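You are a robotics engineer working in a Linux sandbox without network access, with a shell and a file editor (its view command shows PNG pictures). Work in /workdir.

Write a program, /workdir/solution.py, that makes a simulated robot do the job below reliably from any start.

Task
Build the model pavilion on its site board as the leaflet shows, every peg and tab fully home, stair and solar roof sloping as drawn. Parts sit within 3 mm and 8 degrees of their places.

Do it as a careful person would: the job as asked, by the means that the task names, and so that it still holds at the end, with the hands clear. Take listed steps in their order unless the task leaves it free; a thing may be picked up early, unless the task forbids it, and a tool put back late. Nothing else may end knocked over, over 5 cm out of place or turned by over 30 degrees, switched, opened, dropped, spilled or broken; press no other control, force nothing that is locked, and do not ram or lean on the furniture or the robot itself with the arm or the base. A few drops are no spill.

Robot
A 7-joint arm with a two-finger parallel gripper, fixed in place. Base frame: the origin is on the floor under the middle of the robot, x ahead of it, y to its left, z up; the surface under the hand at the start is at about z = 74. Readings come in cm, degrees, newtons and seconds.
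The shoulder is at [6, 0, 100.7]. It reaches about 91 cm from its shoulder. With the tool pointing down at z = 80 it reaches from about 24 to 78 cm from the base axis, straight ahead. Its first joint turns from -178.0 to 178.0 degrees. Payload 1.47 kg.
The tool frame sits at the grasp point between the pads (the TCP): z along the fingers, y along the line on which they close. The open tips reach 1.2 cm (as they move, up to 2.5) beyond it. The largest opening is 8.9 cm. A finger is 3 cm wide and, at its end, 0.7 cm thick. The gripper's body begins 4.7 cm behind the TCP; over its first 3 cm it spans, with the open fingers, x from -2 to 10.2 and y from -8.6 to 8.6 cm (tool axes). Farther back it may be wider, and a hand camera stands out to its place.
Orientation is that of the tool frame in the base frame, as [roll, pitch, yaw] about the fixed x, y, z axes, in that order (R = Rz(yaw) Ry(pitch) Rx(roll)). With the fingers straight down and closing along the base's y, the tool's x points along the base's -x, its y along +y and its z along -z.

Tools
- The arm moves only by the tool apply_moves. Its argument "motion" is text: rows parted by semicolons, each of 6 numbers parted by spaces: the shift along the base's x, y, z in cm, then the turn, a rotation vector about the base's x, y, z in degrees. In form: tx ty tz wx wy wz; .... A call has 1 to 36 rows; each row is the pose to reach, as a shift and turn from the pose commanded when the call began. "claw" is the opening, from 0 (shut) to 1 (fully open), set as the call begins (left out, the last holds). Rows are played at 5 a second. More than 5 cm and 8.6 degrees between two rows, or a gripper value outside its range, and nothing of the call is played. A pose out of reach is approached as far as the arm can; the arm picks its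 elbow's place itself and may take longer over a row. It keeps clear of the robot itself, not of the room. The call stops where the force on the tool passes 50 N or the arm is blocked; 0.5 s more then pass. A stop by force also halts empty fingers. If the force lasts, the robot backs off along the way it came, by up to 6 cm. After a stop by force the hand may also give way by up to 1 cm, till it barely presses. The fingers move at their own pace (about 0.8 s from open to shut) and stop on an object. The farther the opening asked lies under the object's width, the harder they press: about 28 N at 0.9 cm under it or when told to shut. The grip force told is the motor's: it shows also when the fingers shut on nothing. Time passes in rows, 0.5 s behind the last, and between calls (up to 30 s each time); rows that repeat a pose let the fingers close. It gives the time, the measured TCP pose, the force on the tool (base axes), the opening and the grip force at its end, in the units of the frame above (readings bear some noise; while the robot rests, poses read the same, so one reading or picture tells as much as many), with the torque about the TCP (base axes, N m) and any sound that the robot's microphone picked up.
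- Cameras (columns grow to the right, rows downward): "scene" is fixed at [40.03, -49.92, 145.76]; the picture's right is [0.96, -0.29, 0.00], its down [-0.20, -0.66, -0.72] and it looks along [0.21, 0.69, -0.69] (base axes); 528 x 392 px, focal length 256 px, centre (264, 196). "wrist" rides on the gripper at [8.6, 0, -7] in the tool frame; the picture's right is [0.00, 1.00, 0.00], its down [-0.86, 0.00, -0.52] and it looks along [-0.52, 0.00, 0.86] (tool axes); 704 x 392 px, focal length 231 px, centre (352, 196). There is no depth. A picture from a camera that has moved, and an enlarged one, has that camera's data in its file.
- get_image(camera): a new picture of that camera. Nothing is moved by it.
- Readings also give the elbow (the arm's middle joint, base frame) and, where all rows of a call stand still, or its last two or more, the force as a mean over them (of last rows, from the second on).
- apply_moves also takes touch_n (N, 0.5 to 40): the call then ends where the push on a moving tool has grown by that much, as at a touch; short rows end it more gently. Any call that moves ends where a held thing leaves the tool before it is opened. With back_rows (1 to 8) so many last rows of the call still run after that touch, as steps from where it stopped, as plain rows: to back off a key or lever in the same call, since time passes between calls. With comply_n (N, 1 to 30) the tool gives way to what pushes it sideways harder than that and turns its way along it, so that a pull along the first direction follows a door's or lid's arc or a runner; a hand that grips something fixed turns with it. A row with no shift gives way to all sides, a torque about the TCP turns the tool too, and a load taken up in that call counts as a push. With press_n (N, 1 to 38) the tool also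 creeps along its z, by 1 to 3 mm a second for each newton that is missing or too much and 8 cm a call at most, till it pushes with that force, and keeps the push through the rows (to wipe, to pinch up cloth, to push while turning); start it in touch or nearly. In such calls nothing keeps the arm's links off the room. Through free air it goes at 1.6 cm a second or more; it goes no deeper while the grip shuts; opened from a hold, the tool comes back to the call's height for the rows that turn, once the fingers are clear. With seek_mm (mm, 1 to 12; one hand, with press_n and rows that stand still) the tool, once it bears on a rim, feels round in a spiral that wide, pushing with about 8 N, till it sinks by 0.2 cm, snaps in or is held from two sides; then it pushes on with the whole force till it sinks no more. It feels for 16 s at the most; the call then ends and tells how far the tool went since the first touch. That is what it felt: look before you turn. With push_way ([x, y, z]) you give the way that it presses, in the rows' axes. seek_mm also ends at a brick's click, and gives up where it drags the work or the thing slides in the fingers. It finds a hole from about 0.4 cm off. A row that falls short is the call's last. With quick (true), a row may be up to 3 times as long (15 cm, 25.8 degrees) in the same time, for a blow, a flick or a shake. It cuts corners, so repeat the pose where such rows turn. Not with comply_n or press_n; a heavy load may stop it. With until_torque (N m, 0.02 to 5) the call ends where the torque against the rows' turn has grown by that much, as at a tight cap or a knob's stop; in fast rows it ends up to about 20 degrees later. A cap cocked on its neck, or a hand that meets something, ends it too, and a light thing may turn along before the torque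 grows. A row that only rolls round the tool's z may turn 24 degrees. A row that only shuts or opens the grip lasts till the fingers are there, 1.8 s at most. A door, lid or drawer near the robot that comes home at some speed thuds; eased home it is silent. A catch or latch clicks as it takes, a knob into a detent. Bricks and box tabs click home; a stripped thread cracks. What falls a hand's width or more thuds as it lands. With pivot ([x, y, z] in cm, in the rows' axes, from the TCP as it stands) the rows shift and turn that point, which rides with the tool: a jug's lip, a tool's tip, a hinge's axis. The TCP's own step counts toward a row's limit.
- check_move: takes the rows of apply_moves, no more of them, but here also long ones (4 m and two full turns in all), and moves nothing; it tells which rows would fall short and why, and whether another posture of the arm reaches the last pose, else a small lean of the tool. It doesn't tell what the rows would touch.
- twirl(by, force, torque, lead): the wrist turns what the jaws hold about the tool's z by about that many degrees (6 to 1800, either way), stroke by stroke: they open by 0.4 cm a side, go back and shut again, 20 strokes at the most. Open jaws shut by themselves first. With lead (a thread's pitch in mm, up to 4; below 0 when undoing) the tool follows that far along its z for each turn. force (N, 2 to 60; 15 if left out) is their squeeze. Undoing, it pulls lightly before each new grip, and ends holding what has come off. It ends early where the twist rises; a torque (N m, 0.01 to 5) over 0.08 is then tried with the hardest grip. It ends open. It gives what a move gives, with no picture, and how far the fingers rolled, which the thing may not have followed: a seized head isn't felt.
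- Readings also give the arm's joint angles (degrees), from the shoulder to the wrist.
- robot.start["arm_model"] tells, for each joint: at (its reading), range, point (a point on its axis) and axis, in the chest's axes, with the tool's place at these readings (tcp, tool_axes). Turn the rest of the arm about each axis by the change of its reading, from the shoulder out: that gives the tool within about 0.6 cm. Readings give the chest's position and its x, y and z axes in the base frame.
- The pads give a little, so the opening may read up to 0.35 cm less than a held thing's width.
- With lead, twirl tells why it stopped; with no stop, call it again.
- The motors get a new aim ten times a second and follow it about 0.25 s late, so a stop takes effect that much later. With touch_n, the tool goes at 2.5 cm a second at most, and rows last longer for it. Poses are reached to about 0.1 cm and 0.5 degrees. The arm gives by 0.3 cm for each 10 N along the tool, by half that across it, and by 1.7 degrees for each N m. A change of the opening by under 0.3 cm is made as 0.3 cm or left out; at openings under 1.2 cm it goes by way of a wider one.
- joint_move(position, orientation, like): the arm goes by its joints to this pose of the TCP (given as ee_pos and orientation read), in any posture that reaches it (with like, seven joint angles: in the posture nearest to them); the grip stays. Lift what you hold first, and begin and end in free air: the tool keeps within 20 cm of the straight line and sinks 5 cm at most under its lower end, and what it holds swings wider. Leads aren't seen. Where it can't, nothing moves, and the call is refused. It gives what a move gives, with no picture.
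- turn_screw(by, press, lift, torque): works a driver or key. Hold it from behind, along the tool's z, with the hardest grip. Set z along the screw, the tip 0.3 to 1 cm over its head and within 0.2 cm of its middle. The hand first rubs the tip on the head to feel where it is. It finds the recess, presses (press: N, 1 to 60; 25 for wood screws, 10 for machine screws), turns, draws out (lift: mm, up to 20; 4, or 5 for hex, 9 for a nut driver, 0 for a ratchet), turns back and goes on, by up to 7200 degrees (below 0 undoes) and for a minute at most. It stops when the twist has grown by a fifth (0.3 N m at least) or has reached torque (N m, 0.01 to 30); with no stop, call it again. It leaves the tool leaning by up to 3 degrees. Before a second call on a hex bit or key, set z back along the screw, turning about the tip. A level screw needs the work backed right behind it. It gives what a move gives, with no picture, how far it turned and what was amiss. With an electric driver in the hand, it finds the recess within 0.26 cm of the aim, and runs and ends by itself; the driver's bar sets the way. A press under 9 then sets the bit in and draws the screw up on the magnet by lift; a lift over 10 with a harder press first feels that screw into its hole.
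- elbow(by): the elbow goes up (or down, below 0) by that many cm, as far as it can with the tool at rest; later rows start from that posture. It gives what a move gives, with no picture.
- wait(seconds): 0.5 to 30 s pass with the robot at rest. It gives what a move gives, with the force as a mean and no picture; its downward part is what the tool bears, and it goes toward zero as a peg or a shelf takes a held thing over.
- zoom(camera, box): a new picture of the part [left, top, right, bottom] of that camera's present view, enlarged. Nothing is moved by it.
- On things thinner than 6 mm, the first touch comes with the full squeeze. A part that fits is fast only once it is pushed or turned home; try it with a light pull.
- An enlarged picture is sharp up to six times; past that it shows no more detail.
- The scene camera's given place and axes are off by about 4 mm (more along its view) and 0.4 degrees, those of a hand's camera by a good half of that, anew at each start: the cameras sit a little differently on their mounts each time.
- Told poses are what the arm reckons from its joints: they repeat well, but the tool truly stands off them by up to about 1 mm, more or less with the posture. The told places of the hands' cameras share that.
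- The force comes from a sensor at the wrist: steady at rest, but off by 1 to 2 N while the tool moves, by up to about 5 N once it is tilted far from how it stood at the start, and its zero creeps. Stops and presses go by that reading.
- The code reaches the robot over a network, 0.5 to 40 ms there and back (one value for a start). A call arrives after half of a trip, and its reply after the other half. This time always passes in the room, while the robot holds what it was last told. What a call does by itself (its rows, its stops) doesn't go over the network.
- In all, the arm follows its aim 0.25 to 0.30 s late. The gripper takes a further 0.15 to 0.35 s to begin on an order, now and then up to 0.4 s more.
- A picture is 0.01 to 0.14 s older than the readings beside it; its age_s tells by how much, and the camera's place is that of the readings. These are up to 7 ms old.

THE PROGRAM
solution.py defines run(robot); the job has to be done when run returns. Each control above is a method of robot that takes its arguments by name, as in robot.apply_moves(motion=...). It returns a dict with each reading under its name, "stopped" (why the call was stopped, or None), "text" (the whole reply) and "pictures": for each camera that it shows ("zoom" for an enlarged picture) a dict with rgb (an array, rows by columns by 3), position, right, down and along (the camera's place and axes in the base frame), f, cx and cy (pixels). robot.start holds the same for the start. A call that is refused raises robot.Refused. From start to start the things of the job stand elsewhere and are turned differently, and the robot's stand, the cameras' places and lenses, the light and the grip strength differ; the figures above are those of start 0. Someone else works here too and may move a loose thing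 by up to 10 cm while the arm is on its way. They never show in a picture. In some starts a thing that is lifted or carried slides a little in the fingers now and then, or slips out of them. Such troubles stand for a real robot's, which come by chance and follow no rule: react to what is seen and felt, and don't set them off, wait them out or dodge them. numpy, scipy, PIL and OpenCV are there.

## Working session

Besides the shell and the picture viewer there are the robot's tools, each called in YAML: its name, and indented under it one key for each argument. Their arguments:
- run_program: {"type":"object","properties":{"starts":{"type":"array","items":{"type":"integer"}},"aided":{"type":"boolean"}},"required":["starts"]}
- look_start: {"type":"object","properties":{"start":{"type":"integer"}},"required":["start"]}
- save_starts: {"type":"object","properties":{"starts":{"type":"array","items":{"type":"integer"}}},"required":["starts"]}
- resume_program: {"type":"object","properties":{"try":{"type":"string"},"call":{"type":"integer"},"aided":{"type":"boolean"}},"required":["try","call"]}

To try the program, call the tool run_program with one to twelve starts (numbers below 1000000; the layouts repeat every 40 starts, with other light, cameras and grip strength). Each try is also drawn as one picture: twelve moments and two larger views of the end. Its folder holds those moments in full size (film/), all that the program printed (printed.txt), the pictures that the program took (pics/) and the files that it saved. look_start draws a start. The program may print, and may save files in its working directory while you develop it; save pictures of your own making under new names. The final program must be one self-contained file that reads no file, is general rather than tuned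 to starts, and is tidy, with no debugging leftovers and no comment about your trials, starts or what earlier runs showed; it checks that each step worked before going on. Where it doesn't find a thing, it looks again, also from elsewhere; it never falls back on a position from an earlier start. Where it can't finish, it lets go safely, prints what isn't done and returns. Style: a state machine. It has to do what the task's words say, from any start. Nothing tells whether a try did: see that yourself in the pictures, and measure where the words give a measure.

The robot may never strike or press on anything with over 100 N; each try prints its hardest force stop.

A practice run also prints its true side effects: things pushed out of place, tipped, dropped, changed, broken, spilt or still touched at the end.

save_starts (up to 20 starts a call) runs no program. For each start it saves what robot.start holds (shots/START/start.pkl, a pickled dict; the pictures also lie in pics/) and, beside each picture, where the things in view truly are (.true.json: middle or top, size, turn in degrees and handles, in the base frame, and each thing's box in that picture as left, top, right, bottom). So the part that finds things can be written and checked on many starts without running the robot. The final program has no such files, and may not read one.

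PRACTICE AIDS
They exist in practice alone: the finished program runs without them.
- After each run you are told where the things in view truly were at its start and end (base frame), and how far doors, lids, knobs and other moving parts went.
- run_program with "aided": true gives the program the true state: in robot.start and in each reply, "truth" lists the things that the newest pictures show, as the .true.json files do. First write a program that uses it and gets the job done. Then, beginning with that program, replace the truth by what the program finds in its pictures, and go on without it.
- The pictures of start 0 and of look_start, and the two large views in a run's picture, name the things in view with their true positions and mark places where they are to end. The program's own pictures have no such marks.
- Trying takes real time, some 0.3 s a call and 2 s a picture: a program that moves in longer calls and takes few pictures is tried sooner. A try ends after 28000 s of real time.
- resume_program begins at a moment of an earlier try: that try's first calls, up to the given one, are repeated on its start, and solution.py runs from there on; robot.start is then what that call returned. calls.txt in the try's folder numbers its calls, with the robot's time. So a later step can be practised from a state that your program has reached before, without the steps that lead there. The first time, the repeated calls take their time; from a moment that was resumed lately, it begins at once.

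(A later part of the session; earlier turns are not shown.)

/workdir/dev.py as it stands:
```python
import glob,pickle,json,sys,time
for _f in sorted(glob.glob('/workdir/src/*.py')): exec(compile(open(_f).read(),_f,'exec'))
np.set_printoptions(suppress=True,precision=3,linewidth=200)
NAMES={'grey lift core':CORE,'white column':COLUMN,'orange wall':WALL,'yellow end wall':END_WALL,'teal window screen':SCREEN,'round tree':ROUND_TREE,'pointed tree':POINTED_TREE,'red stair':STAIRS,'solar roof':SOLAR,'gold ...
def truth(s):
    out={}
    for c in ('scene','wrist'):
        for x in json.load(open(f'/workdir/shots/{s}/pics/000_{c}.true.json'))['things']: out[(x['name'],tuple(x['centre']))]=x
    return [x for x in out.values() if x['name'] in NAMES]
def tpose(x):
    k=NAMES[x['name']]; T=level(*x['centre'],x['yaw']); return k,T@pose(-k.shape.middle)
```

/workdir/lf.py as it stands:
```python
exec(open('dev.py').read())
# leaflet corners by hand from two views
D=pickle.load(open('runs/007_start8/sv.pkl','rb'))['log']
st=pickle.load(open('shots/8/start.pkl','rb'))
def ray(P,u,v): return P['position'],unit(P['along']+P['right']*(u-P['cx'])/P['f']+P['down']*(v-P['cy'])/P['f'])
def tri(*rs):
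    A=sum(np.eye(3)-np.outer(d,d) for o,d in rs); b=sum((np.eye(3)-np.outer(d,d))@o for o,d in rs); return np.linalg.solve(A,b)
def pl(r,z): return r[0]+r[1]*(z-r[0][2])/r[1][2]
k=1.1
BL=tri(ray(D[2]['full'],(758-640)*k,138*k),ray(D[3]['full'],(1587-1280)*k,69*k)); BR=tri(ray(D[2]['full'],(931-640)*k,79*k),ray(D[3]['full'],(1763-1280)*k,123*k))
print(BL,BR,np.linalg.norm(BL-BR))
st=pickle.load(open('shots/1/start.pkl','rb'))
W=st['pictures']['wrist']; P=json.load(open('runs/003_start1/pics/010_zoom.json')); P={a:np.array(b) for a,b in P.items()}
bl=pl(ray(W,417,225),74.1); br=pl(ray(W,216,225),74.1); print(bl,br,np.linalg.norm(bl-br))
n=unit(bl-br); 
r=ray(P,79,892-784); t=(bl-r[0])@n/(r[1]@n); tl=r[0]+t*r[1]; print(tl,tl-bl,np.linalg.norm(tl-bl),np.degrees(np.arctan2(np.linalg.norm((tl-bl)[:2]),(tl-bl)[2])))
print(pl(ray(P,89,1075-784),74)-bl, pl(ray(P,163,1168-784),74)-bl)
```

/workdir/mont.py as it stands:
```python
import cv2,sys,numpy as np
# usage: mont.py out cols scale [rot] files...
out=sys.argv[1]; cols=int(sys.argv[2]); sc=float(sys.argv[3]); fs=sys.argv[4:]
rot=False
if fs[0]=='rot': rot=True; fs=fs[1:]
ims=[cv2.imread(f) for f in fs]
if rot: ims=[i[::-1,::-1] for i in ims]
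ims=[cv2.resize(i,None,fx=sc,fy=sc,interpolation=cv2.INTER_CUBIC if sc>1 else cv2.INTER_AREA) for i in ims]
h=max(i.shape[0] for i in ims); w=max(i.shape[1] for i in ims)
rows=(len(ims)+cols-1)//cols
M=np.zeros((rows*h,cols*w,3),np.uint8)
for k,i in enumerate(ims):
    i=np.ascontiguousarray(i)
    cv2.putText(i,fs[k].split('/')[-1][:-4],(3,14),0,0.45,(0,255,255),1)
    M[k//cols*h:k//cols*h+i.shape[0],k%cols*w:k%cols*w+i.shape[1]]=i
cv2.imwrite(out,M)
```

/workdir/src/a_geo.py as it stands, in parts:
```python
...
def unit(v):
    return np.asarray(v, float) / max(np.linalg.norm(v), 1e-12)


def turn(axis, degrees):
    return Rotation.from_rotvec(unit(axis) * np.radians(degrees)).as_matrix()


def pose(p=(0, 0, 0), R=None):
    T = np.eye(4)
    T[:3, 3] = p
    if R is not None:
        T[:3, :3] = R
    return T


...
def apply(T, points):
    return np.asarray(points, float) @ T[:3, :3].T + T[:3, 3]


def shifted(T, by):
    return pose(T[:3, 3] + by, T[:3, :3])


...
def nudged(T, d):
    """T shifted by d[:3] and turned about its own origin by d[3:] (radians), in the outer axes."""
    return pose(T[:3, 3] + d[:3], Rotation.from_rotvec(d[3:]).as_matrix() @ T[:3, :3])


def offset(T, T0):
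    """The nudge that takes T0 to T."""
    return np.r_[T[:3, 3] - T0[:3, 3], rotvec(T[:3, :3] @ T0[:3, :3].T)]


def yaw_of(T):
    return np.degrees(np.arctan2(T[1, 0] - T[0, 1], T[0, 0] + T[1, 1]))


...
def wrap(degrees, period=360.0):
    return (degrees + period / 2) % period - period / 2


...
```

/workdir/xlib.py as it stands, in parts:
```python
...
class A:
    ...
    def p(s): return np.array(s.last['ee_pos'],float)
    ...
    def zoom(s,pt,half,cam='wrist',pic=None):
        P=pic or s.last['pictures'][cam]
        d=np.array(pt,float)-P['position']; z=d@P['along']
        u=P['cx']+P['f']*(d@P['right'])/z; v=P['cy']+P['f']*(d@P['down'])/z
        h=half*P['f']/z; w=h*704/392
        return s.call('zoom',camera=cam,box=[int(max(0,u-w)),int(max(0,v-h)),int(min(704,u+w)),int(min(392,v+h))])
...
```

```bash
cd /workdir && mkdir -p old && mv ba*.py c1.py e[0-9].py g[0-9].py lf.py meas.py sv.py xlib.py mk.sh old/ && cat > src/c_arm.py <<'EOF'

# ---------------------------------------------------------------- the arm
WIDEST = 8.88
ROW_SHIFT, ROW_TURN, ROWS = 4.0, 7.5, 36
DOWN = np.diag([-1.0, 1.0, -1.0])
CAMERA = pose((8.6, 0, -7), np.array([[0, 1, 0], [-0.856, 0, -0.517], [-0.517, 0, 0.856]]).T)


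def tip_of(opening):
    """How far the finger tips stand beyond the grasp point."""
    return float(np.interp(opening, (0, 1.28, 2.68, 4.4, 6.68, 8.88), (2.45, 2.53, 2.5, 2.4, 1.95, 1.2)))


def hand_blocks(narrow, wide=None):
    """Boxes in the tool's frame that hold the hand at all openings between the two; the pads come first."""
    wide = narrow if wide is None else wide
    inner, outer, far, near = narrow / 2, wide / 2, tip_of(narrow), tip_of(wide)
    finger = [(1.55, inner, outer + 0.7, near - 4, far), (0.9, inner + 0.7, outer + 1.35, near - 4, far - 0.8),
              (1.5, inner + 0.3, outer + 1.9, near - 5.8, far - 3.9),
              (0.7, inner + 1.5, max(outer + 4.3, 5.1), near - 9, far - 5)]
    blocks = [((-x, min(side * y0, side * y1), z0), (x, max(side * y0, side * y1), z1))
              for x, y0, y1, z0, z1 in finger for side in (1, -1)]
    blocks += [((-2.7, -5.2, -9), (2.7, 5.2, -4.6)), ((-3.9, -5.3, -19), (3.9, 5.3, -9)),
               ((7.3, -1.4, -9.8), (10.8, 1.4, -6.3)), ((3.5, -0.6, -12.5), (7.5, 0.6, -8.5)),
               ((-5.7, -2.5, -11.9), (-3, 2.5, -7.7))]
    return np.array(blocks, float)


def between(T0, T1, shift=ROW_SHIFT, degrees=ROW_TURN):
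    """Poses on the straight way from T0 to T1 in steps no longer than these."""
    d = offset(T1, T0)
    n = int(np.ceil(max(np.linalg.norm(d[:3]) / shift, np.degrees(np.linalg.norm(d[3:])) / degrees, 1e-6)))
    return [nudged(T0, d * (i + 1) / n) for i in range(n)]


class Chain:
    """The arm's joints. Postures are solved with the elbow up."""

    def __init__(self, start):
        model, chest = start['arm_model'], np.array(start['chest position'])
        self.zero = np.array(model['at'])
        self.limits = np.array(model['range']) + [3, -3]
        self.points = np.array(model['point']) + chest
        self.axes = np.array([unit(a) for a in model['axis']])
        self.tool = pose(model['tcp'] + chest, np.array(model['tool_axes']).T)
        self.shoulder = self.points[0]

    def forward(self, q):
        """The tool's pose, and a point and the direction of each joint's axis."""
        R, t, points, axes = np.eye(3), np.zeros(3), [], []
        for point, axis, angle in zip(self.points, self.axes, np.radians(q - self.zero)):
            points.append(R @ point + t)
            axes.append(R @ axis)
            R = R @ cv2.Rodrigues(axis * angle)[0]
            t = points[-1] - R @ point
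        return pose(t, R) @ self.tool, np.array(points), np.array(axes)

    def bearing(self, p):
        return np.degrees(np.arctan2(p[1] - self.shoulder[1], p[0] - self.shoulder[0]))

    def solve(self, T, near=None):
        """Joint angles that reach T, or None."""
        if near is None:
            bearing = self.bearing(apply(T, (0, 0, -15)))
            near = np.array([bearing, 10, 0, 110, 0, 70, 0.0])
            relative = self.forward(near)[0][:3, :3].T @ T[:3, :3]
            near[6] = yaw_of(relative)
        q = np.array(near, float)
        q[2] = 0
        for _ in range(40):
            now, points, axes = self.forward(q)
            error = offset(T, now) * [1, 1, 1, 20, 20, 20]
            if np.linalg.norm(error) < 0.03:
                q[6] = wrap(q[6])
                return q if abs(q[6]) < self.limits[6, 1] else None
            J = np.vstack([np.cross(axes, now[:3, 3] - points).T, 20 * axes.T]) * [1, 1, 0, 1, 1, 1, 1]
            step = np.degrees(J.T @ np.linalg.solve(J @ J.T + 0.5 * np.eye(6), error))
            q += step * min(1, 20 / np.abs(step).max())
            q[:6] = np.clip(q[:6], self.limits[:6, 0], self.limits[:6, 1])
        return None


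class Arm:
    """The robot's controls, with poses as matrices."""

    def __init__(self, robot):
        self.robot = robot
        self.chain = Chain(robot.start)
        self.reading = robot.start

    @property
    def T(self):
        R = Rotation.from_euler('xyz', self.reading['orientation'], degrees=True).as_matrix()
        return pose(self.reading['ee_pos'], R)

    @property
    def q(self):
        return np.array(self.reading['joint angles'], float)

    @property
    def opening(self):
        return float(self.reading['width'])

    @property
    def force(self):
        return np.array(self.reading['contact_force'], float)

    def rows(self, poses):
        shifts = [offset(T, self.T) for T in poses]
        return '; '.join(' '.join(f'{v:.4f}' for v in np.r_[d[:3], np.degrees(d[3:])]) for d in shifts)

    def follow(self, poses, opening=None, **options):
        """Plays the poses as rows and returns why the arm stopped early, or None."""
        if opening is not None:
            options['claw'] = float(np.clip(opening / WIDEST, 0, 1))
        while poses:
            turned = np.cumsum([np.linalg.norm(offset(b, a)[3:]) for a, b in zip([self.T] + poses, poses)])
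            n = min(ROWS, int((turned < 2.9).sum()))
            self.reading = self.robot.apply_moves(motion=self.rows(poses[:n]), **options)
            if self.reading['stopped']:
                return self.reading['stopped']
            poses = poses[n:]
        return None

    def line(self, T, step=ROW_SHIFT, rest=0, **options):
        return self.follow(between(self.T, T, step) + [T] * rest, **options)

    def grip(self, opening, rows=1):
        return self.follow([self.T] * rows, opening)

    def swing(self, T, q):
        """Goes by the joints to T in the posture q; False if the robot refuses."""
        angles = Rotation.from_matrix(T[:3, :3]).as_euler('xyz', degrees=True)
        try:
            self.reading = self.robot.joint_move(position=T[:3, 3].tolist(), orientation=angles.tolist(), like=q.tolist())
        except self.robot.Refused:
            return False
        return True
EOF
mkdir -p exp && cat > mk.sh <<'EOF'
#!/bin/bash
# usage: mk.sh [exp/file.py]
cat src/*.py $1 > solution.py
EOF
chmod +x mk.sh
cat > exp/sv.py <<'EOF'

import pickle
def run(robot):
    a=Arm(robot); log=[]
    a.line(shifted(a.T,Z*max(0.1,112-a.T[2,3])),opening=0)
    b=a.chain.bearing(a.T[:3,3])
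    def P(az):
        R=turn(Z,az+180)@turn(Y,28)@DOWN
        c=np.array([6+54*np.cos(np.radians(az)),54*np.sin(np.radians(az)),122]); return pose(c-R@CAMERA[:3,3],R)
    for az in (b,b+38,b-38):
        T=P(az); q=a.chain.solve(T); print(q.round(0), a.swing(T,q), a.q)
        a.line(T,rest=1)
        d=dict(state=dict(a.reading),full=robot.get_image(camera='wrist')['pictures']['wrist'],tiles=[robot.zoom(camera='wrist',box=[x,y,x+352,y+196])['pictures']['zoom'] for y in (0,196) for x in (0,352)])
        log.append(d)
    pickle.dump(dict(log=log,start=robot.start),open('sv.pkl','wb'))
EOF
./mk.sh exp/sv.py
```

```text
(no output)
```

run_program:
  starts: [0,1,2,3,4,5,6,7,8,9]

```text
start 0: the program ran to its end; ended at 15 s after 22 calls; force stops 0; side effects: none; picture: runs/008_start0/film.png
truly, at the start (base frame, cm): model site board middle [49.2, 36.6, 74.9], turned -45.0 degrees; grey lift core middle [37.9, 18.6, 76.5], turned -143.0 degrees; white column middle [10.6, 46.2, 77.2], turned -41.0 degrees; white column middle [14.3, 42.9, 77.2], turned -41.0 degrees; white column middle [18.1, 39.6, 77.2], turned -41.0 degrees; white column middle [21.8, 36.3, 77.2], turned -41.0 degrees; orange wall middle [14.9, 49.7, 76.9], turned -41.0 degrees; yellow end wall middle [55.9, 16.9, 77.2], turned -43.0 degrees; teal window screen middle [54.7, 10.3, 76.9], turned -43.0 degrees; round tree middle [23.2, 54.1, 76.8], turned -165.0 degrees; orange wall middle [20.4, 44.9, 76.9], turned -41.0 degrees; yellow end wall middle [59.2, 13.9, 77.2], turned -43.0 degrees; teal window screen middle [51.9, 7.4, 76.9], turned -43.0 degrees; round tree middle [34.1, 74.3, 76.8], turned 31.0 degrees; pointed tree middle [30.9, 30.5, 77.5],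 turned 71.0 degrees; red stair middle [68.6, 0.0, 76.9], turned 76.0 degrees
truly, at the end (base frame, cm): model site board middle [49.2, 36.6, 74.9], turned -45.0 degrees; grey lift core middle [37.9, 18.6, 76.5], turned -143.0 degrees; white column middle [10.6, 46.2, 77.2], turned -41.0 degrees; white column middle [14.3, 42.9, 77.2], turned -41.0 degrees; white column middle [18.1, 39.6, 77.2], turned -41.0 degrees; white column middle [21.8, 36.3, 77.2], turned -41.0 degrees; orange wall middle [14.9, 49.7, 76.9], turned -41.0 degrees; yellow end wall middle [55.9, 16.9, 77.2], turned -43.0 degrees; teal window screen middle [54.7, 10.3, 76.9], turned -43.0 degrees; round tree middle [23.2, 54.1, 76.8], turned -165.0 degrees; orange wall middle [20.4, 44.9, 76.9], turned -41.0 degrees; yellow end wall middle [59.2, 13.9, 77.2], turned -43.0 degrees; teal window screen middle [51.9, 7.4, 76.9], turned -43.0 degrees; round tree middle [34.1, 74.3, 76.8], turned 31.0 degrees; pointed tree middle [30.9, 30.5, 77.5], turned 71.0 degrees; red stair middle [68.6, 0.0, 76.9], turned 76.0 degrees
[ 40. -17.   0. 121.   0.  49.   0.] True [ 38.6 -17.3   1.5 120.3   0.9  49.   -0.7]
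[ 78. -17.   0. 121.  -0.  49.   0.] True [ 76.  -17.3   2.  120.5   0.8  48.9  -0.6]
[  2. -17.   0. 121.   0.  49.  -0.] True [ 2.300e+00 -1.730e+01  1.000e-01  1.204e+02  3.000e-01  4.910e+01
 -1.000e-01]

start 1: the program ran to its end; ended at 15 s after 22 calls; force stops 0; side effects: none; picture: runs/008_start1/film.png
truly, at the start (base frame, cm): model site board middle [38.5, 2.3, 74.9], turned -3.0 degrees; grey lift core middle [57.6, -8.0, 76.5], turned -46.0 degrees; white column middle [27.5, 36.0, 77.2], turned -90.0 degrees; white column middle [27.5, 31.0, 77.2], turned -90.0 degrees; white column middle [27.5, 26.0, 77.2], turned -90.0 degrees; white column middle [27.5, 21.0, 77.2], turned -90.0 degrees; orange wall middle [33.0, 35.0, 76.9], turned -90.0 degrees; yellow end wall middle [33.3, -21.5, 77.2], turned -91.0 degrees; teal window screen middle [27.5, -25.0, 76.9], turned -91.0 degrees; round tree middle [32.8, 51.6, 76.8], turned -72.0 degrees; orange wall middle [33.0, 27.8, 76.9], turned -90.0 degrees; yellow end wall middle [33.2, -26.0, 77.2], turned -91.0 degrees; teal window screen middle [23.5, -24.9, 76.9], turned -91.0 degrees; round tree middle [33.3, 44.9, 76.8], turned -82.0 degrees; pointed tree middle [48.7, 20.4, 77.5], turned -106.0 degrees; red stair middle [45.7, -38.8, 76.8], turned -160.0 degrees
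truly, at the end (base frame, cm): model site board middle [38.5, 2.3, 74.9], turned -3.0 degrees; grey lift core middle [57.6, -8.0, 76.5], turned -46.0 degrees; white column middle [27.5, 36.0, 77.2], turned -90.0 degrees; white column middle [27.5, 31.0, 77.2], turned -90.0 degrees; white column middle [27.5, 26.0, 77.2], turned -90.0 degrees; white column middle [27.5, 21.0, 77.2], turned -90.0 degrees; orange wall middle [33.0, 35.0, 76.9], turned -90.0 degrees; yellow end wall middle [33.3, -21.5, 77.2], turned -91.0 degrees; teal window screen middle [27.5, -25.0, 76.9], turned -91.0 degrees; round tree middle [32.8, 51.6, 76.8], turned -72.0 degrees; orange wall middle [33.0, 27.8, 76.9], turned -90.0 degrees; yellow end wall middle [33.2, -26.0, 77.2], turned -91.0 degrees; teal window screen middle [23.5, -24.9, 76.9], turned -91.0 degrees; round tree middle [33.3, 44.9, 76.8], turned -82.0 degrees; pointed tree middle [48.7, 20.4, 77.5], turned -106.0 degrees; red stair middle [45.7, -38.8, 76.8], turned -160.0 degrees
[  8. -17.   0. 120.  -0.  49.  -0.] True [ 8.400e+00 -1.740e+01  0.000e+00  1.206e+02  0.000e+00  4.860e+01
 -1.000e-01]
[ 46. -17.   0. 120.   0.  49.  -0.] True [ 44.2 -17.2   1.7 120.2   0.7  49.2  -0.6]
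[-30. -17.   0. 120.   0.  49.  -0.] True [-2.950e+01 -1.730e+01  1.000e-01  1.204e+02 -3.000e-01  4.910e+01
  3.000e-01]

start 2: the program ran to its end; ended at 15 s after 22 calls; force stops 0; side effects: none; picture: runs/008_start2/film.png
truly, at the start (base frame, cm): model site board middle [51.0, 31.0, 74.9], turned -52.0 degrees; grey lift core middle [61.0, 15.0, 76.5], turned 18.0 degrees; white column middle [13.9, 43.8, 77.2], turned -45.0 degrees; white column middle [17.4, 40.2, 77.2], turned -45.0 degrees; white column middle [21.0, 36.7, 77.2], turned -45.0 degrees; white column middle [24.5, 33.2, 77.2], turned -45.0 degrees; orange wall middle [18.5, 47.0, 76.9], turned -45.0 degrees; yellow end wall middle [63.3, 8.4, 77.2], turned -43.0 degrees; teal window screen middle [62.0, 1.9, 76.9], turned -43.0 degrees; round tree middle [37.4, 53.6, 76.8], turned -169.0 degrees; orange wall middle [23.6, 41.9, 76.9], turned -45.0 degrees; yellow end wall middle [66.6, 5.4, 77.2], turned -43.0 degrees; teal window screen middle [59.3, -1.0, 76.9], turned -43.0 degrees; round tree middle [38.9, 45.2, 76.8], turned -98.0 degrees; pointed tree middle [44.0, 12.8, 77.5], turned 58.0 degrees; red stair middle [49.0, 5.8, 76.8], turned -111.0 degrees
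truly, at the end (base frame, cm): model site board middle [51.0, 31.0, 74.9], turned -52.0 degrees; grey lift core middle [61.0, 15.0, 76.5], turned 18.0 degrees; white column middle [13.9, 43.8, 77.2], turned -45.0 degrees; white column middle [17.4, 40.2, 77.2], turned -45.0 degrees; white column middle [21.0, 36.7, 77.2], turned -45.0 degrees; white column middle [24.5, 33.2, 77.2], turned -45.0 degrees; orange wall middle [18.5, 47.0, 76.9], turned -45.0 degrees; yellow end wall middle [63.3, 8.4, 77.2], turned -43.0 degrees; teal window screen middle [62.0, 1.9, 76.9], turned -43.0 degrees; round tree middle [37.4, 53.6, 76.8], turned -169.0 degrees; orange wall middle [23.6, 41.9, 76.9], turned -45.0 degrees; yellow end wall middle [66.6, 5.4, 77.2], turned -43.0 degrees; teal window screen middle [59.3, -1.0, 76.9], turned -43.0 degrees; round tree middle [38.9, 45.2, 76.8], turned -98.0 degrees; pointed tree middle [44.0, 12.8, 77.5], turned 58.0 degrees; red stair middle [49.0, 5.8, 76.8], turned -111.0 degrees
[ 24. -17.   0. 121.   0.  49.  -0.] True [ 26.  -17.4  -1.9 120.5  -0.8  48.9   0.5]
[ 62. -17.   0. 121.   0.  49.  -0.] True [ 63.2 -17.4  -1.3 120.5  -0.6  49.    0.5]
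[-14. -17.   0. 120.   0.  49.  -0.] True [-13.6 -17.4  -0.4 120.5  -0.4  48.8   0.3]

start 3: the program ran to its end; ended at 13 s after 22 calls; force stops 0; side effects: none; picture: runs/008_start3/film.png
truly, at the start (base frame, cm): model site board middle [52.2, 2.2, 74.9], turned 3.0 degrees; grey lift core middle [35.3, 12.5, 76.5], turned 97.0 degrees; white column middle [32.5, 36.0, 77.2], turned -90.0 degrees; white column middle [32.5, 31.0, 77.2], turned -90.0 degrees; white column middle [32.5, 26.0, 77.2], turned -90.0 degrees; white column middle [32.5, 21.0, 77.2], turned -90.0 degrees; orange wall middle [38.0, 35.0, 76.9], turned -90.0 degrees; yellow end wall middle [41.5, -20.5, 77.2], turned -90.0 degrees; teal window screen middle [35.8, -24.0, 76.9], turned -90.0 degrees; round tree middle [32.6, 46.7, 76.8], turned -119.0 degrees; orange wall middle [38.0, 27.8, 76.9], turned -90.0 degrees; yellow end wall middle [41.5, -25.0, 77.2], turned -90.0 degrees; teal window screen middle [31.8, -24.0, 76.9], turned -90.0 degrees; round tree middle [50.8, 32.2, 76.8], turned -93.0 degrees; pointed tree middle [28.3, 30.2, 77.5], turned -149.0 degrees; red stair middle [32.3, -48.6, 76.8], turned 67.0 degrees
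truly, at the end (base frame, cm): model site board middle [52.2, 2.2, 74.9], turned 3.0 degrees; grey lift core middle [35.3, 12.5, 76.5], turned 97.0 degrees; white column middle [32.5, 36.0, 77.2], turned -90.0 degrees; white column middle [32.5, 31.0, 77.2], turned -90.0 degrees; white column middle [32.5, 26.0, 77.2], turned -90.0 degrees; white column middle [32.5, 21.0, 77.2], turned -90.0 degrees; orange wall middle [38.0, 35.0, 76.9], turned -90.0 degrees; yellow end wall middle [41.5, -20.5, 77.2], turned -90.0 degrees; teal window screen middle [35.8, -24.0, 76.9], turned -90.0 degrees; round tree middle [32.6, 46.7, 76.8], turned -119.0 degrees; orange wall middle [38.0, 27.8, 76.9], turned -90.0 degrees; yellow end wall middle [41.5, -25.0, 77.2], turned -90.0 degrees; teal window screen middle [31.8, -24.0, 76.9], turned -90.0 degrees; round tree middle [50.8, 32.2, 76.8], turned -93.0 degrees; pointed tree middle [28.3, 30.2, 77.5], turned -149.0 degrees; red stair middle [32.3, -48.6, 76.8], turned 67.0 degrees
[ 17. -17.   0. 121.   0.  49.   0.] True [ 1.790e+01 -1.720e+01 -5.000e-01  1.203e+02  0.000e+00  4.920e+01
  1.000e-01]
[ 55. -17.   0. 121.   0.  49.   0.] True [ 53.3 -17.3   1.6 120.3   0.9  49.1  -0.6]
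[-21. -17.   0. 121.   0.  49.   0.] True [-19.8 -17.4  -0.7 120.6  -0.6  48.8   0.5]

start 4: the program ran to its end; ended at 16 s after 22 calls; force stops 0; side effects: none; picture: runs/008_start4/film.png
truly, at the start (base frame, cm): model site board middle [34.6, 34.4, 74.9], turned 133.0 degrees; grey lift core middle [48.1, 41.2, 76.5], turned -58.0 degrees; white column middle [5.0, 53.9, 77.2], turned -50.0 degrees; white column middle [8.3, 50.1, 77.2], turned -50.0 degrees; white column middle [11.5, 46.3, 77.2], turned -50.0 degrees; white column middle [14.7, 42.5, 77.2], turned -50.0 degrees; orange wall middle [9.9, 56.7, 76.9], turned -50.0 degrees; yellow end wall middle [50.4, 22.3, 77.2], turned -49.0 degrees; teal window screen middle [48.5, 15.9, 76.9], turned -49.0 degrees; round tree middle [47.1, 57.0, 76.8], turned 134.0 degrees; orange wall middle [14.5, 51.2, 76.9], turned -50.0 degrees; yellow end wall middle [53.4, 18.9, 77.2], turned -49.0 degrees; teal window screen middle [45.4, 13.3, 76.9], turned -49.0 degrees; round tree middle [2.3, 63.6, 76.8], turned 142.0 degrees; pointed tree middle [37.4, 59.2, 77.5], turned -179.0 degrees; red stair middle [76.5, 32.5, 76.8], turned -165.0 degrees
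truly, at the end (base frame, cm): model site board middle [34.6, 34.4, 74.9], turned 133.0 degrees; grey lift core middle [48.1, 41.2, 76.5], turned -58.0 degrees; white column middle [5.0, 53.9, 77.2], turned -50.0 degrees; white column middle [8.3, 50.1, 77.2], turned -50.0 degrees; white column middle [11.5, 46.3, 77.2], turned -50.0 degrees; white column middle [14.7, 42.5, 77.2], turned -50.0 degrees; orange wall middle [9.9, 56.7, 76.9], turned -50.0 degrees; yellow end wall middle [50.4, 22.3, 77.2], turned -49.0 degrees; teal window screen middle [48.5, 15.9, 76.9], turned -49.0 degrees; round tree middle [47.1, 57.0, 76.8], turned 134.0 degrees; orange wall middle [14.5, 51.2, 76.9], turned -50.0 degrees; yellow end wall middle [53.4, 18.9, 77.2], turned -49.0 degrees; teal window screen middle [45.4, 13.3, 76.9], turned -49.0 degrees; round tree middle [2.3, 63.6, 76.8], turned 142.0 degrees; pointed tree middle [37.4, 59.2, 77.5], turned -179.0 degrees; red stair middle [76.5, 32.5, 76.8], turned -165.0 degrees
[ 18. -17.   0. 120.   0.  49.   0.] True [ 19.6 -17.3  -1.3 120.4  -0.6  48.9   0.6]
[ 56. -17.   0. 120.   0.  49.   0.] True [ 57.3 -17.5  -1.2 120.6  -0.4  48.7   0. ]
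[-20. -17.   0. 120.   0.  49.   0.] True [-1.920e+01 -1.720e+01 -5.000e-01  1.203e+02 -3.000e-01  4.890e+01
  1.000e-01]

start 5: the program ran to its end; ended at 13 s after 22 calls; force stops 0; side effects: none; picture: runs/008_start5/film.png
truly, at the start (base frame, cm): model site board middle [52.9, 36.1, 74.9], turned -48.0 degrees; grey lift core middle [31.2, 36.0, 76.5], turned -103.0 degrees; white column middle [12.8, 52.6, 77.2], turned -43.0 degrees; white column middle [16.5, 49.2, 77.2], turned -43.0 degrees; white column middle [20.2, 45.8, 77.2], turned -43.0 degrees; white column middle [23.8, 42.4, 77.2], turned -43.0 degrees; orange wall middle [17.3, 56.0, 76.9], turned -43.0 degrees; yellow end wall middle [61.5, 18.4, 77.2], turned -45.0 degrees; teal window screen middle [60.0, 11.9, 76.9], turned -45.0 degrees; round tree middle [17.1, 62.5, 76.8], turned 32.0 degrees; orange wall middle [22.6, 51.1, 76.9], turned -43.0 degrees; yellow end wall middle [64.7, 15.2, 77.2], turned -45.0 degrees; teal window screen middle [57.1, 9.0, 76.9], turned -45.0 degrees; round tree middle [55.8, 55.0, 76.8], turned -49.0 degrees; pointed tree middle [41.2, 52.2, 77.5], turned 79.0 degrees; red stair middle [60.0, -0.9, 76.8], turned -156.0 degrees
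truly, at the end (base frame, cm): model site board middle [52.9, 36.1, 74.9], turned -48.0 degrees; grey lift core middle [31.2, 36.0, 76.5], turned -103.0 degrees; white column middle [12.8, 52.6, 77.2], turned -43.0 degrees; white column middle [16.5, 49.2, 77.2], turned -43.0 degrees; white column middle [20.2, 45.8, 77.2], turned -43.0 degrees; white column middle [23.8, 42.4, 77.2], turned -43.0 degrees; orange wall middle [17.3, 56.0, 76.9], turned -43.0 degrees; yellow end wall middle [61.5, 18.4, 77.2], turned -45.0 degrees; teal window screen middle [60.0, 11.9, 76.9], turned -45.0 degrees; round tree middle [17.1, 62.5, 76.8], turned 32.0 degrees; orange wall middle [22.6, 51.1, 76.9], turned -43.0 degrees; yellow end wall middle [64.7, 15.2, 77.2], turned -45.0 degrees; teal window screen middle [57.1, 9.0, 76.9], turned -45.0 degrees; round tree middle [55.8, 55.0, 76.8], turned -49.0 degrees; pointed tree middle [41.2, 52.2, 77.5], turned 79.0 degrees; red stair middle [60.0, -0.9, 76.8], turned -156.0 degrees
[ 70. -17.   0. 120.  -0.  49.   0.] True [ 65.9 -17.4   3.4 120.6   1.8  48.7  -1.3]
[108. -17.   0. 120.   0.  49.  -0.] True [104.5 -17.4   3.1 120.6   1.2  48.6  -0.6]
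[ 32. -17.   0. 120.  -0.  49.   0.] True [ 3.160e+01 -1.740e+01  3.000e-01  1.206e+02  1.000e-01  4.860e+01
  1.000e-01]

start 6: the program ran to its end; ended at 13 s after 22 calls; force stops 0; side effects: none; picture: runs/008_start6/film.png
truly, at the start (base frame, cm): model site board middle [54.2, 32.7, 74.9], turned -49.0 degrees; grey lift core middle [41.9, 17.6, 76.5], turned -91.0 degrees; white column middle [11.4, 45.7, 77.2], turned -46.0 degrees; white column middle [14.9, 42.0, 77.2], turned -46.0 degrees; white column middle [18.3, 38.4, 77.2], turned -46.0 degrees; white column middle [21.8, 34.8, 77.2], turned -46.0 degrees; orange wall middle [16.1, 48.7, 76.9], turned -46.0 degrees; yellow end wall middle [62.6, 11.0, 77.2], turned -48.0 degrees; teal window screen middle [60.8, 4.6, 76.9], turned -48.0 degrees; round tree middle [33.6, 24.2, 76.8], turned 147.0 degrees; orange wall middle [21.1, 43.5, 76.9], turned -46.0 degrees; yellow end wall middle [65.6, 7.7, 77.2], turned -48.0 degrees; teal window screen middle [57.8, 1.9, 76.9], turned -48.0 degrees; round tree middle [10.7, 60.9, 76.8], turned 96.0 degrees; pointed tree middle [43.3, 56.5, 77.5], turned -145.0 degrees; red stair middle [79.3, -6.5, 76.8], turned 2.0 degrees
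truly, at the end (base frame, cm): model site board middle [54.2, 32.7, 74.9], turned -49.0 degrees; grey lift core middle [41.9, 17.6, 76.5], turned -91.0 degrees; white column middle [11.4, 45.7, 77.2], turned -46.0 degrees; white column middle [14.9, 42.0, 77.2], turned -46.0 degrees; white column middle [18.3, 38.4, 77.2], turned -46.0 degrees; white column middle [21.8, 34.8, 77.2], turned -46.0 degrees; orange wall middle [16.1, 48.7, 76.9], turned -46.0 degrees; yellow end wall middle [62.6, 11.0, 77.2], turned -48.0 degrees; teal window screen middle [60.8, 4.6, 76.9], turned -48.0 degrees; round tree middle [33.6, 24.2, 76.8], turned 147.0 degrees; orange wall middle [21.1, 43.5, 76.9], turned -46.0 degrees; yellow end wall middle [65.6, 7.7, 77.2], turned -48.0 degrees; teal window screen middle [57.8, 1.9, 76.9], turned -48.0 degrees; round tree middle [10.7, 60.9, 76.8], turned 96.0 degrees; pointed tree middle [43.3, 56.5, 77.5], turned -145.0 degrees; red stair middle [79.3, -6.5, 76.8], turned 2.0 degrees
[ -2. -17.   0. 121.  -0.  49.   0.] True [-1.600e+00 -1.740e+01 -7.000e-01  1.205e+02 -2.000e-01  4.890e+01
  1.000e-01]
[ 36. -17.   0. 120.  -0.  49.   0.] True [ 34.9 -17.3   0.7 120.5   0.3  48.8  -0.4]
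[-40. -17.   0. 121.  -0.  49.   0.] True [-3.920e+01 -1.740e+01 -9.000e-01  1.206e+02 -5.000e-01  4.880e+01
  1.000e-01]

start 7: the program ran to its end; ended at 13 s after 22 calls; force stops 0; side effects: none; picture: runs/008_start7/film.png
truly, at the start (base frame, cm): model site board middle [45.2, -3.7, 74.9], turned 1.0 degrees; grey lift core middle [27.2, -9.6, 76.5], turned -149.0 degrees; white column middle [33.8, 31.1, 77.2], turned -93.0 degrees; white column middle [33.5, 26.1, 77.2], turned -93.0 degrees; white column middle [33.3, 21.1, 77.2], turned -93.0 degrees; white column middle [33.0, 16.1, 77.2], turned -93.0 degrees; orange wall middle [39.2, 29.8, 76.9], turned -93.0 degrees; yellow end wall middle [41.1, -24.8, 77.2], turned -96.0 degrees; teal window screen middle [35.1, -27.7, 76.9], turned -96.0 degrees; round tree middle [35.6, 37.7, 76.8], turned 153.0 degrees; orange wall middle [38.8, 22.6, 76.9], turned -93.0 degrees; yellow end wall middle [40.7, -29.3, 77.2], turned -96.0 degrees; teal window screen middle [31.1, -27.3, 76.9], turned -96.0 degrees; round tree middle [27.2, 27.8, 76.8], turned -94.0 degrees; pointed tree middle [27.3, 8.9, 77.5], turned -91.0 degrees; red stair middle [46.6, -45.9, 76.8], turned 97.0 degrees
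truly, at the end (base frame, cm): model site board middle [45.2, -3.7, 74.9], turned 1.0 degrees; grey lift core middle [27.2, -9.6, 76.5], turned -149.0 degrees; white column middle [33.8, 31.1, 77.2], turned -93.0 degrees; white column middle [33.5, 26.1, 77.2], turned -93.0 degrees; white column middle [33.3, 21.1, 77.2], turned -93.0 degrees; white column middle [33.0, 16.1, 77.2], turned -93.0 degrees; orange wall middle [39.2, 29.8, 76.9], turned -93.0 degrees; yellow end wall middle [41.1, -24.8, 77.2], turned -96.0 degrees; teal window screen middle [35.1, -27.7, 76.9], turned -96.0 degrees; round tree middle [35.6, 37.7, 76.8], turned 153.0 degrees; orange wall middle [38.8, 22.6, 76.9], turned -93.0 degrees; yellow end wall middle [40.7, -29.3, 77.2], turned -96.0 degrees; teal window screen middle [31.1, -27.3, 76.9], turned -96.0 degrees; round tree middle [27.2, 27.8, 76.8], turned -94.0 degrees; pointed tree middle [27.3, 8.9, 77.5], turned -91.0 degrees; red stair middle [46.6, -45.9, 76.8], turned 97.0 degrees
[-46. -17.   0. 121.   0.  49.  -0.] True [-42.9 -17.5  -2.9 120.7  -1.6  48.6   1.2]
[ -8. -17.   0. 121.   0.  49.  -0.] True [ -8.4 -17.4   0.3 120.6  -0.3  48.5   0.3]
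[-84. -17.   0. 121.   0.  49.  -0.] True [-81.4 -17.4  -2.4 120.5  -1.2  49.    0.8]

start 8: the program ran to its end; ended at 15 s after 22 calls; force stops 0; side effects: none; picture: runs/008_start8/film.png
truly, at the start (base frame, cm): model site board middle [35.3, 28.9, 74.9], turned -30.0 degrees; grey lift core middle [34.8, 51.9, 76.5], turned -155.0 degrees; white column middle [4.9, 48.3, 77.2], turned -44.0 degrees; white column middle [8.5, 44.8, 77.2], turned -44.0 degrees; white column middle [12.0, 41.3, 77.2], turned -44.0 degrees; white column middle [15.6, 37.8, 77.2], turned -44.0 degrees; orange wall middle [9.4, 51.5, 76.9], turned -44.0 degrees; yellow end wall middle [50.9, 15.5, 77.2], turned -43.0 degrees; teal window screen middle [49.6, 9.0, 76.9], turned -43.0 degrees; round tree middle [36.3, 56.4, 75.2], turned 9.0 degrees; orange wall middle [14.6, 46.5, 76.9], turned -44.0 degrees; yellow end wall middle [54.2, 12.5, 77.2], turned -43.0 degrees; teal window screen middle [46.9, 6.0, 76.9], turned -43.0 degrees; round tree middle [4.0, 40.7, 76.8], turned 70.0 degrees; pointed tree middle [41.1, 54.2, 77.5], turned 137.0 degrees; red stair middle [67.9, -5.0, 76.8], turned -31.0 degrees
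truly, at the end (base frame, cm): model site board middle [35.3, 28.9, 74.9], turned -30.0 degrees; grey lift core middle [34.8, 51.9, 76.5], turned -155.0 degrees; white column middle [4.9, 48.3, 77.2], turned -44.0 degrees; white column middle [8.5, 44.8, 77.2], turned -44.0 degrees; white column middle [12.0, 41.3, 77.2], turned -44.0 degrees; white column middle [15.6, 37.8, 77.2], turned -44.0 degrees; orange wall middle [9.4, 51.5, 76.9], turned -44.0 degrees; yellow end wall middle [50.9, 15.5, 77.2], turned -43.0 degrees; teal window screen middle [49.6, 9.0, 76.9], turned -43.0 degrees; round tree middle [36.3, 56.4, 75.2], turned 9.0 degrees; orange wall middle [14.6, 46.5, 76.9], turned -44.0 degrees; yellow end wall middle [54.2, 12.5, 77.2], turned -43.0 degrees; teal window screen middle [46.9, 6.0, 76.9], turned -43.0 degrees; round tree middle [4.0, 40.7, 76.8], turned 70.0 degrees; pointed tree middle [41.1, 54.2, 77.5], turned 137.0 degrees; red stair middle [67.9, -5.0, 76.8], turned -31.0 degrees
[ 21. -17.   0. 120.  -0.  49.  -0.] True [ 22.2 -17.2  -0.8 120.2  -0.5  49.1   0.4]
[ 59. -17.   0. 120.   0.  49.  -0.] True [ 59.5 -17.5  -0.4 120.7  -0.2  48.6   0.2]
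[-17. -17.   0. 120.  -0.  49.  -0.] True [-1.630e+01 -1.750e+01 -4.000e-01  1.207e+02 -1.000e-01  4.860e+01
  1.000e-01]

start 9: the program ran to its end; ended at 14 s after 22 calls; force stops 0; side effects: none; picture: runs/008_start9/film.png
truly, at the start (base frame, cm): model site board middle [45.2, -4.4, 74.9], turned 91.0 degrees; grey lift core middle [25.3, 8.9, 76.5], turned 29.0 degrees; orange wall middle [34.2, 29.6, 76.9], turned -89.0 degrees; yellow end wall middle [35.7, -22.6, 77.2], turned -90.0 degrees; teal window screen middle [30.0, -26.2, 76.9], turned -90.0 degrees; round tree middle [41.2, 34.8, 76.8], turned -12.0 degrees; orange wall middle [34.3, 22.4, 76.9], turned -89.0 degrees; yellow end wall middle [35.7, -27.1, 77.2], turned -90.0 degrees; teal window screen middle [26.0, -26.2, 76.9], turned -90.0 degrees; round tree middle [35.1, 40.3, 76.8], turned 46.0 degrees; pointed tree middle [30.4, 5.6, 77.5], turned 146.0 degrees; red stair middle [27.4, -11.9, 76.8], turned -115.0 degrees; solar roof middle [47.4, -48.8, 75.1], turned 167.0 degrees; gold lantern middle [53.8, -35.2, 75.2], turned -19.0 degrees; white upper floor middle [55.2, 26.3, 76.5], turned -70.0 degrees; grey roof middle [51.4, -25.7, 74.9], turned 4.0 degrees
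truly, at the end (base frame, cm): model site board middle [45.2, -4.4, 74.9], turned 91.0 degrees; grey lift core middle [25.3, 8.9, 76.5], turned 29.0 degrees; orange wall middle [34.2, 29.6, 76.9], turned -89.0 degrees; yellow end wall middle [35.7, -22.6, 77.2], turned -90.0 degrees; teal window screen middle [30.0, -26.2, 76.9], turned -90.0 degrees; round tree middle [41.2, 34.8, 76.8], turned -12.0 degrees; orange wall middle [34.3, 22.4, 76.9], turned -89.0 degrees; yellow end wall middle [35.7, -27.1, 77.2], turned -90.0 degrees; teal window screen middle [26.0, -26.2, 76.9], turned -90.0 degrees; round tree middle [35.1, 40.3, 76.8], turned 46.0 degrees; pointed tree middle [30.4, 5.6, 77.5], turned 146.0 degrees; red stair middle [27.4, -11.9, 76.8], turned -115.0 degrees; solar roof middle [47.4, -48.8, 75.1], turned 167.0 degrees; gold lantern middle [53.8, -35.2, 75.2], turned -19.0 degrees; white upper floor middle [55.2, 26.3, 76.5], turned -70.0 degrees; grey roof middle [51.4, -25.7, 74.9], turned 4.0 degrees
[ 17. -17.   0. 120.  -0.  49.   0.] True [ 1.640e+01 -1.740e+01  4.000e-01  1.207e+02  1.000e-01  4.850e+01
 -1.000e-01]
[ 55. -17.   0. 120.   0.  49.  -0.] True [ 53.1 -17.3   1.4 120.2   0.5  49.2  -0.3]
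[-21. -17.   0. 120.  -0.  49.   0.] True [-2.070e+01 -1.720e+01 -5.000e-01  1.202e+02 -2.000e-01  4.930e+01
 -1.000e-01]
```

```bash
cd /workdir && cat > tmp/c2.py <<'EOF'
exec(open('dev.py').read())
def proj(P,pts):
    d=np.asarray(pts)-P['position']; z=d@P['along']
    return np.c_[P['cx']+P['f']*(d@P['right'])/z,P['cy']+P['f']*(d@P['down'])/z]
for s in range(10):
    D=pickle.load(open(f'runs/008_start{s}/sv.pkl','rb'))
    B=[tpose(x)[1] for x in truth(s) if 'board' in x['name']][0]
    out=[]
    for d in D['log']:
        P=d['full']
        def col(p):
            uv=proj(P,apply(B,p)).astype(int); ok=(uv>0).all(1)&(uv<[704,392]).all(1)
            if ok.sum()<3: return None
            return np.median(P['rgb'][uv[ok,1],uv[ok,0]],0)
        cr=col([(x,y,0) for x in(-9,-4,4) for y in (-2,0,2)]); ta=col([(2.5+18*np.cos(a),-1.5+15*np.sin(a),-1.8) for a in np.arange(40)*.157]); gr=col([(x,y,0) for x in(12,14) for y in (-3,0,3)])
        if cr is not None and ta is not None and gr is not None: out.append(f'{cr} {ta/cr} {gr/cr}'.replace('  ',' '))
    print(s,' | '.join(out))
EOF
python3 tmp/c2.py; python3 mont.py tmp/m.png 3 0.66 runs/008_start{1,2,3,4,5,6,7,8,9}/pics/003_wrist.png 2>&1 | tail -1; ls runs/008_start1/pics | head
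```

```text
0 [179. 168. 141.] [0.933 0.896 0.837] [0.712 0.866 0.621] | [191. 180. 152.] [0.921 0.867 0.812] [0.688 0.85 0.579] | [180. 168. 142.] [0.906 0.863 0.785] [0.681 0.866 0.56 ]
1 [17. 15. 13.] [10.5  10.433 9.654] [ 7.971 10.   7.115] | [33. 30. 25.] [5.212 5.133 4.84 ] [4.273 5.283 3.76 ] | [38. 34. 29.] [4.316 4.221 3.776] [3.382 4.324 2.845]
2 [187. 178. 155.] [0.936 0.888 0.806] [0.714 0.882 0.613] | [188. 179. 157.] [0.947 0.899 0.831] [0.721 0.874 0.631] | [155. 146. 127.] [0.974 0.928 0.839] [0.694 0.897 0.559]
3 [183. 178. 156.] [0.91 0.868 0.763] [0.626 0.787 0.529] | [190. 184. 161.] [0.903 0.859 0.767] [0.616 0.793 0.503] | [170. 166. 143.] [0.938 0.883 0.79 ] [0.635 0.813 0.528]
4 [180. 174. 149.] [0.828 0.796 0.772] [0.636 0.813 0.527] | [170. 164. 143.] [0.762 0.744 0.692] [0.682 0.832 0.594]
5 [181. 169. 143.] [0.942 0.896 0.822] [0.707 0.876 0.601] | [192. 179. 150.] [0.938 0.894 0.827] [0.703 0.888 0.59 ] | [180. 167. 142.] [0.942 0.898 0.813] [0.714 0.892 0.609]
6 [176. 163. 135.] [0.946 0.899 0.8 ] [0.665 0.862 0.544] | [181. 168. 140.] [0.956 0.911 0.825] [0.71 0.887 0.611] | [197. 183. 152.] [0.944 0.891 0.796] [0.66 0.85 0.53]
7 [181. 173. 147.] [0.989 0.939 0.847] [0.699 0.905 0.568] | [33. 32. 28.] [5.106 4.797 4.196] [3.879 4.766 3.25 ]
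8 [195. 186. 165.] [0.638 0.621 0.597] [0.715 0.892 0.627] | [39. 38. 34.] [4.026 3.868 3.632] [3.564 4.224 3.162] | [193. 184.5 165. ] [0.974 0.921 0.824] [0.671 0.862 0.548]
9 [181. 166. 142.] [0.768 0.747 0.669] [0.141 0.145 0.116] | [184.5 168.5 144. ] [0.835 0.801 0.722] [0.683 0.849 0.587] | [40. 36. 32.] [3.487 3.403 2.906] [2.862 3.681 2.328]

000_scene.json
000_scene.png
000_wrist.json
000_wrist.png
005_wrist.json
005_wrist.png
006_zoom.json
006_zoom.png
007_zoom.json
007_zoom.png
```

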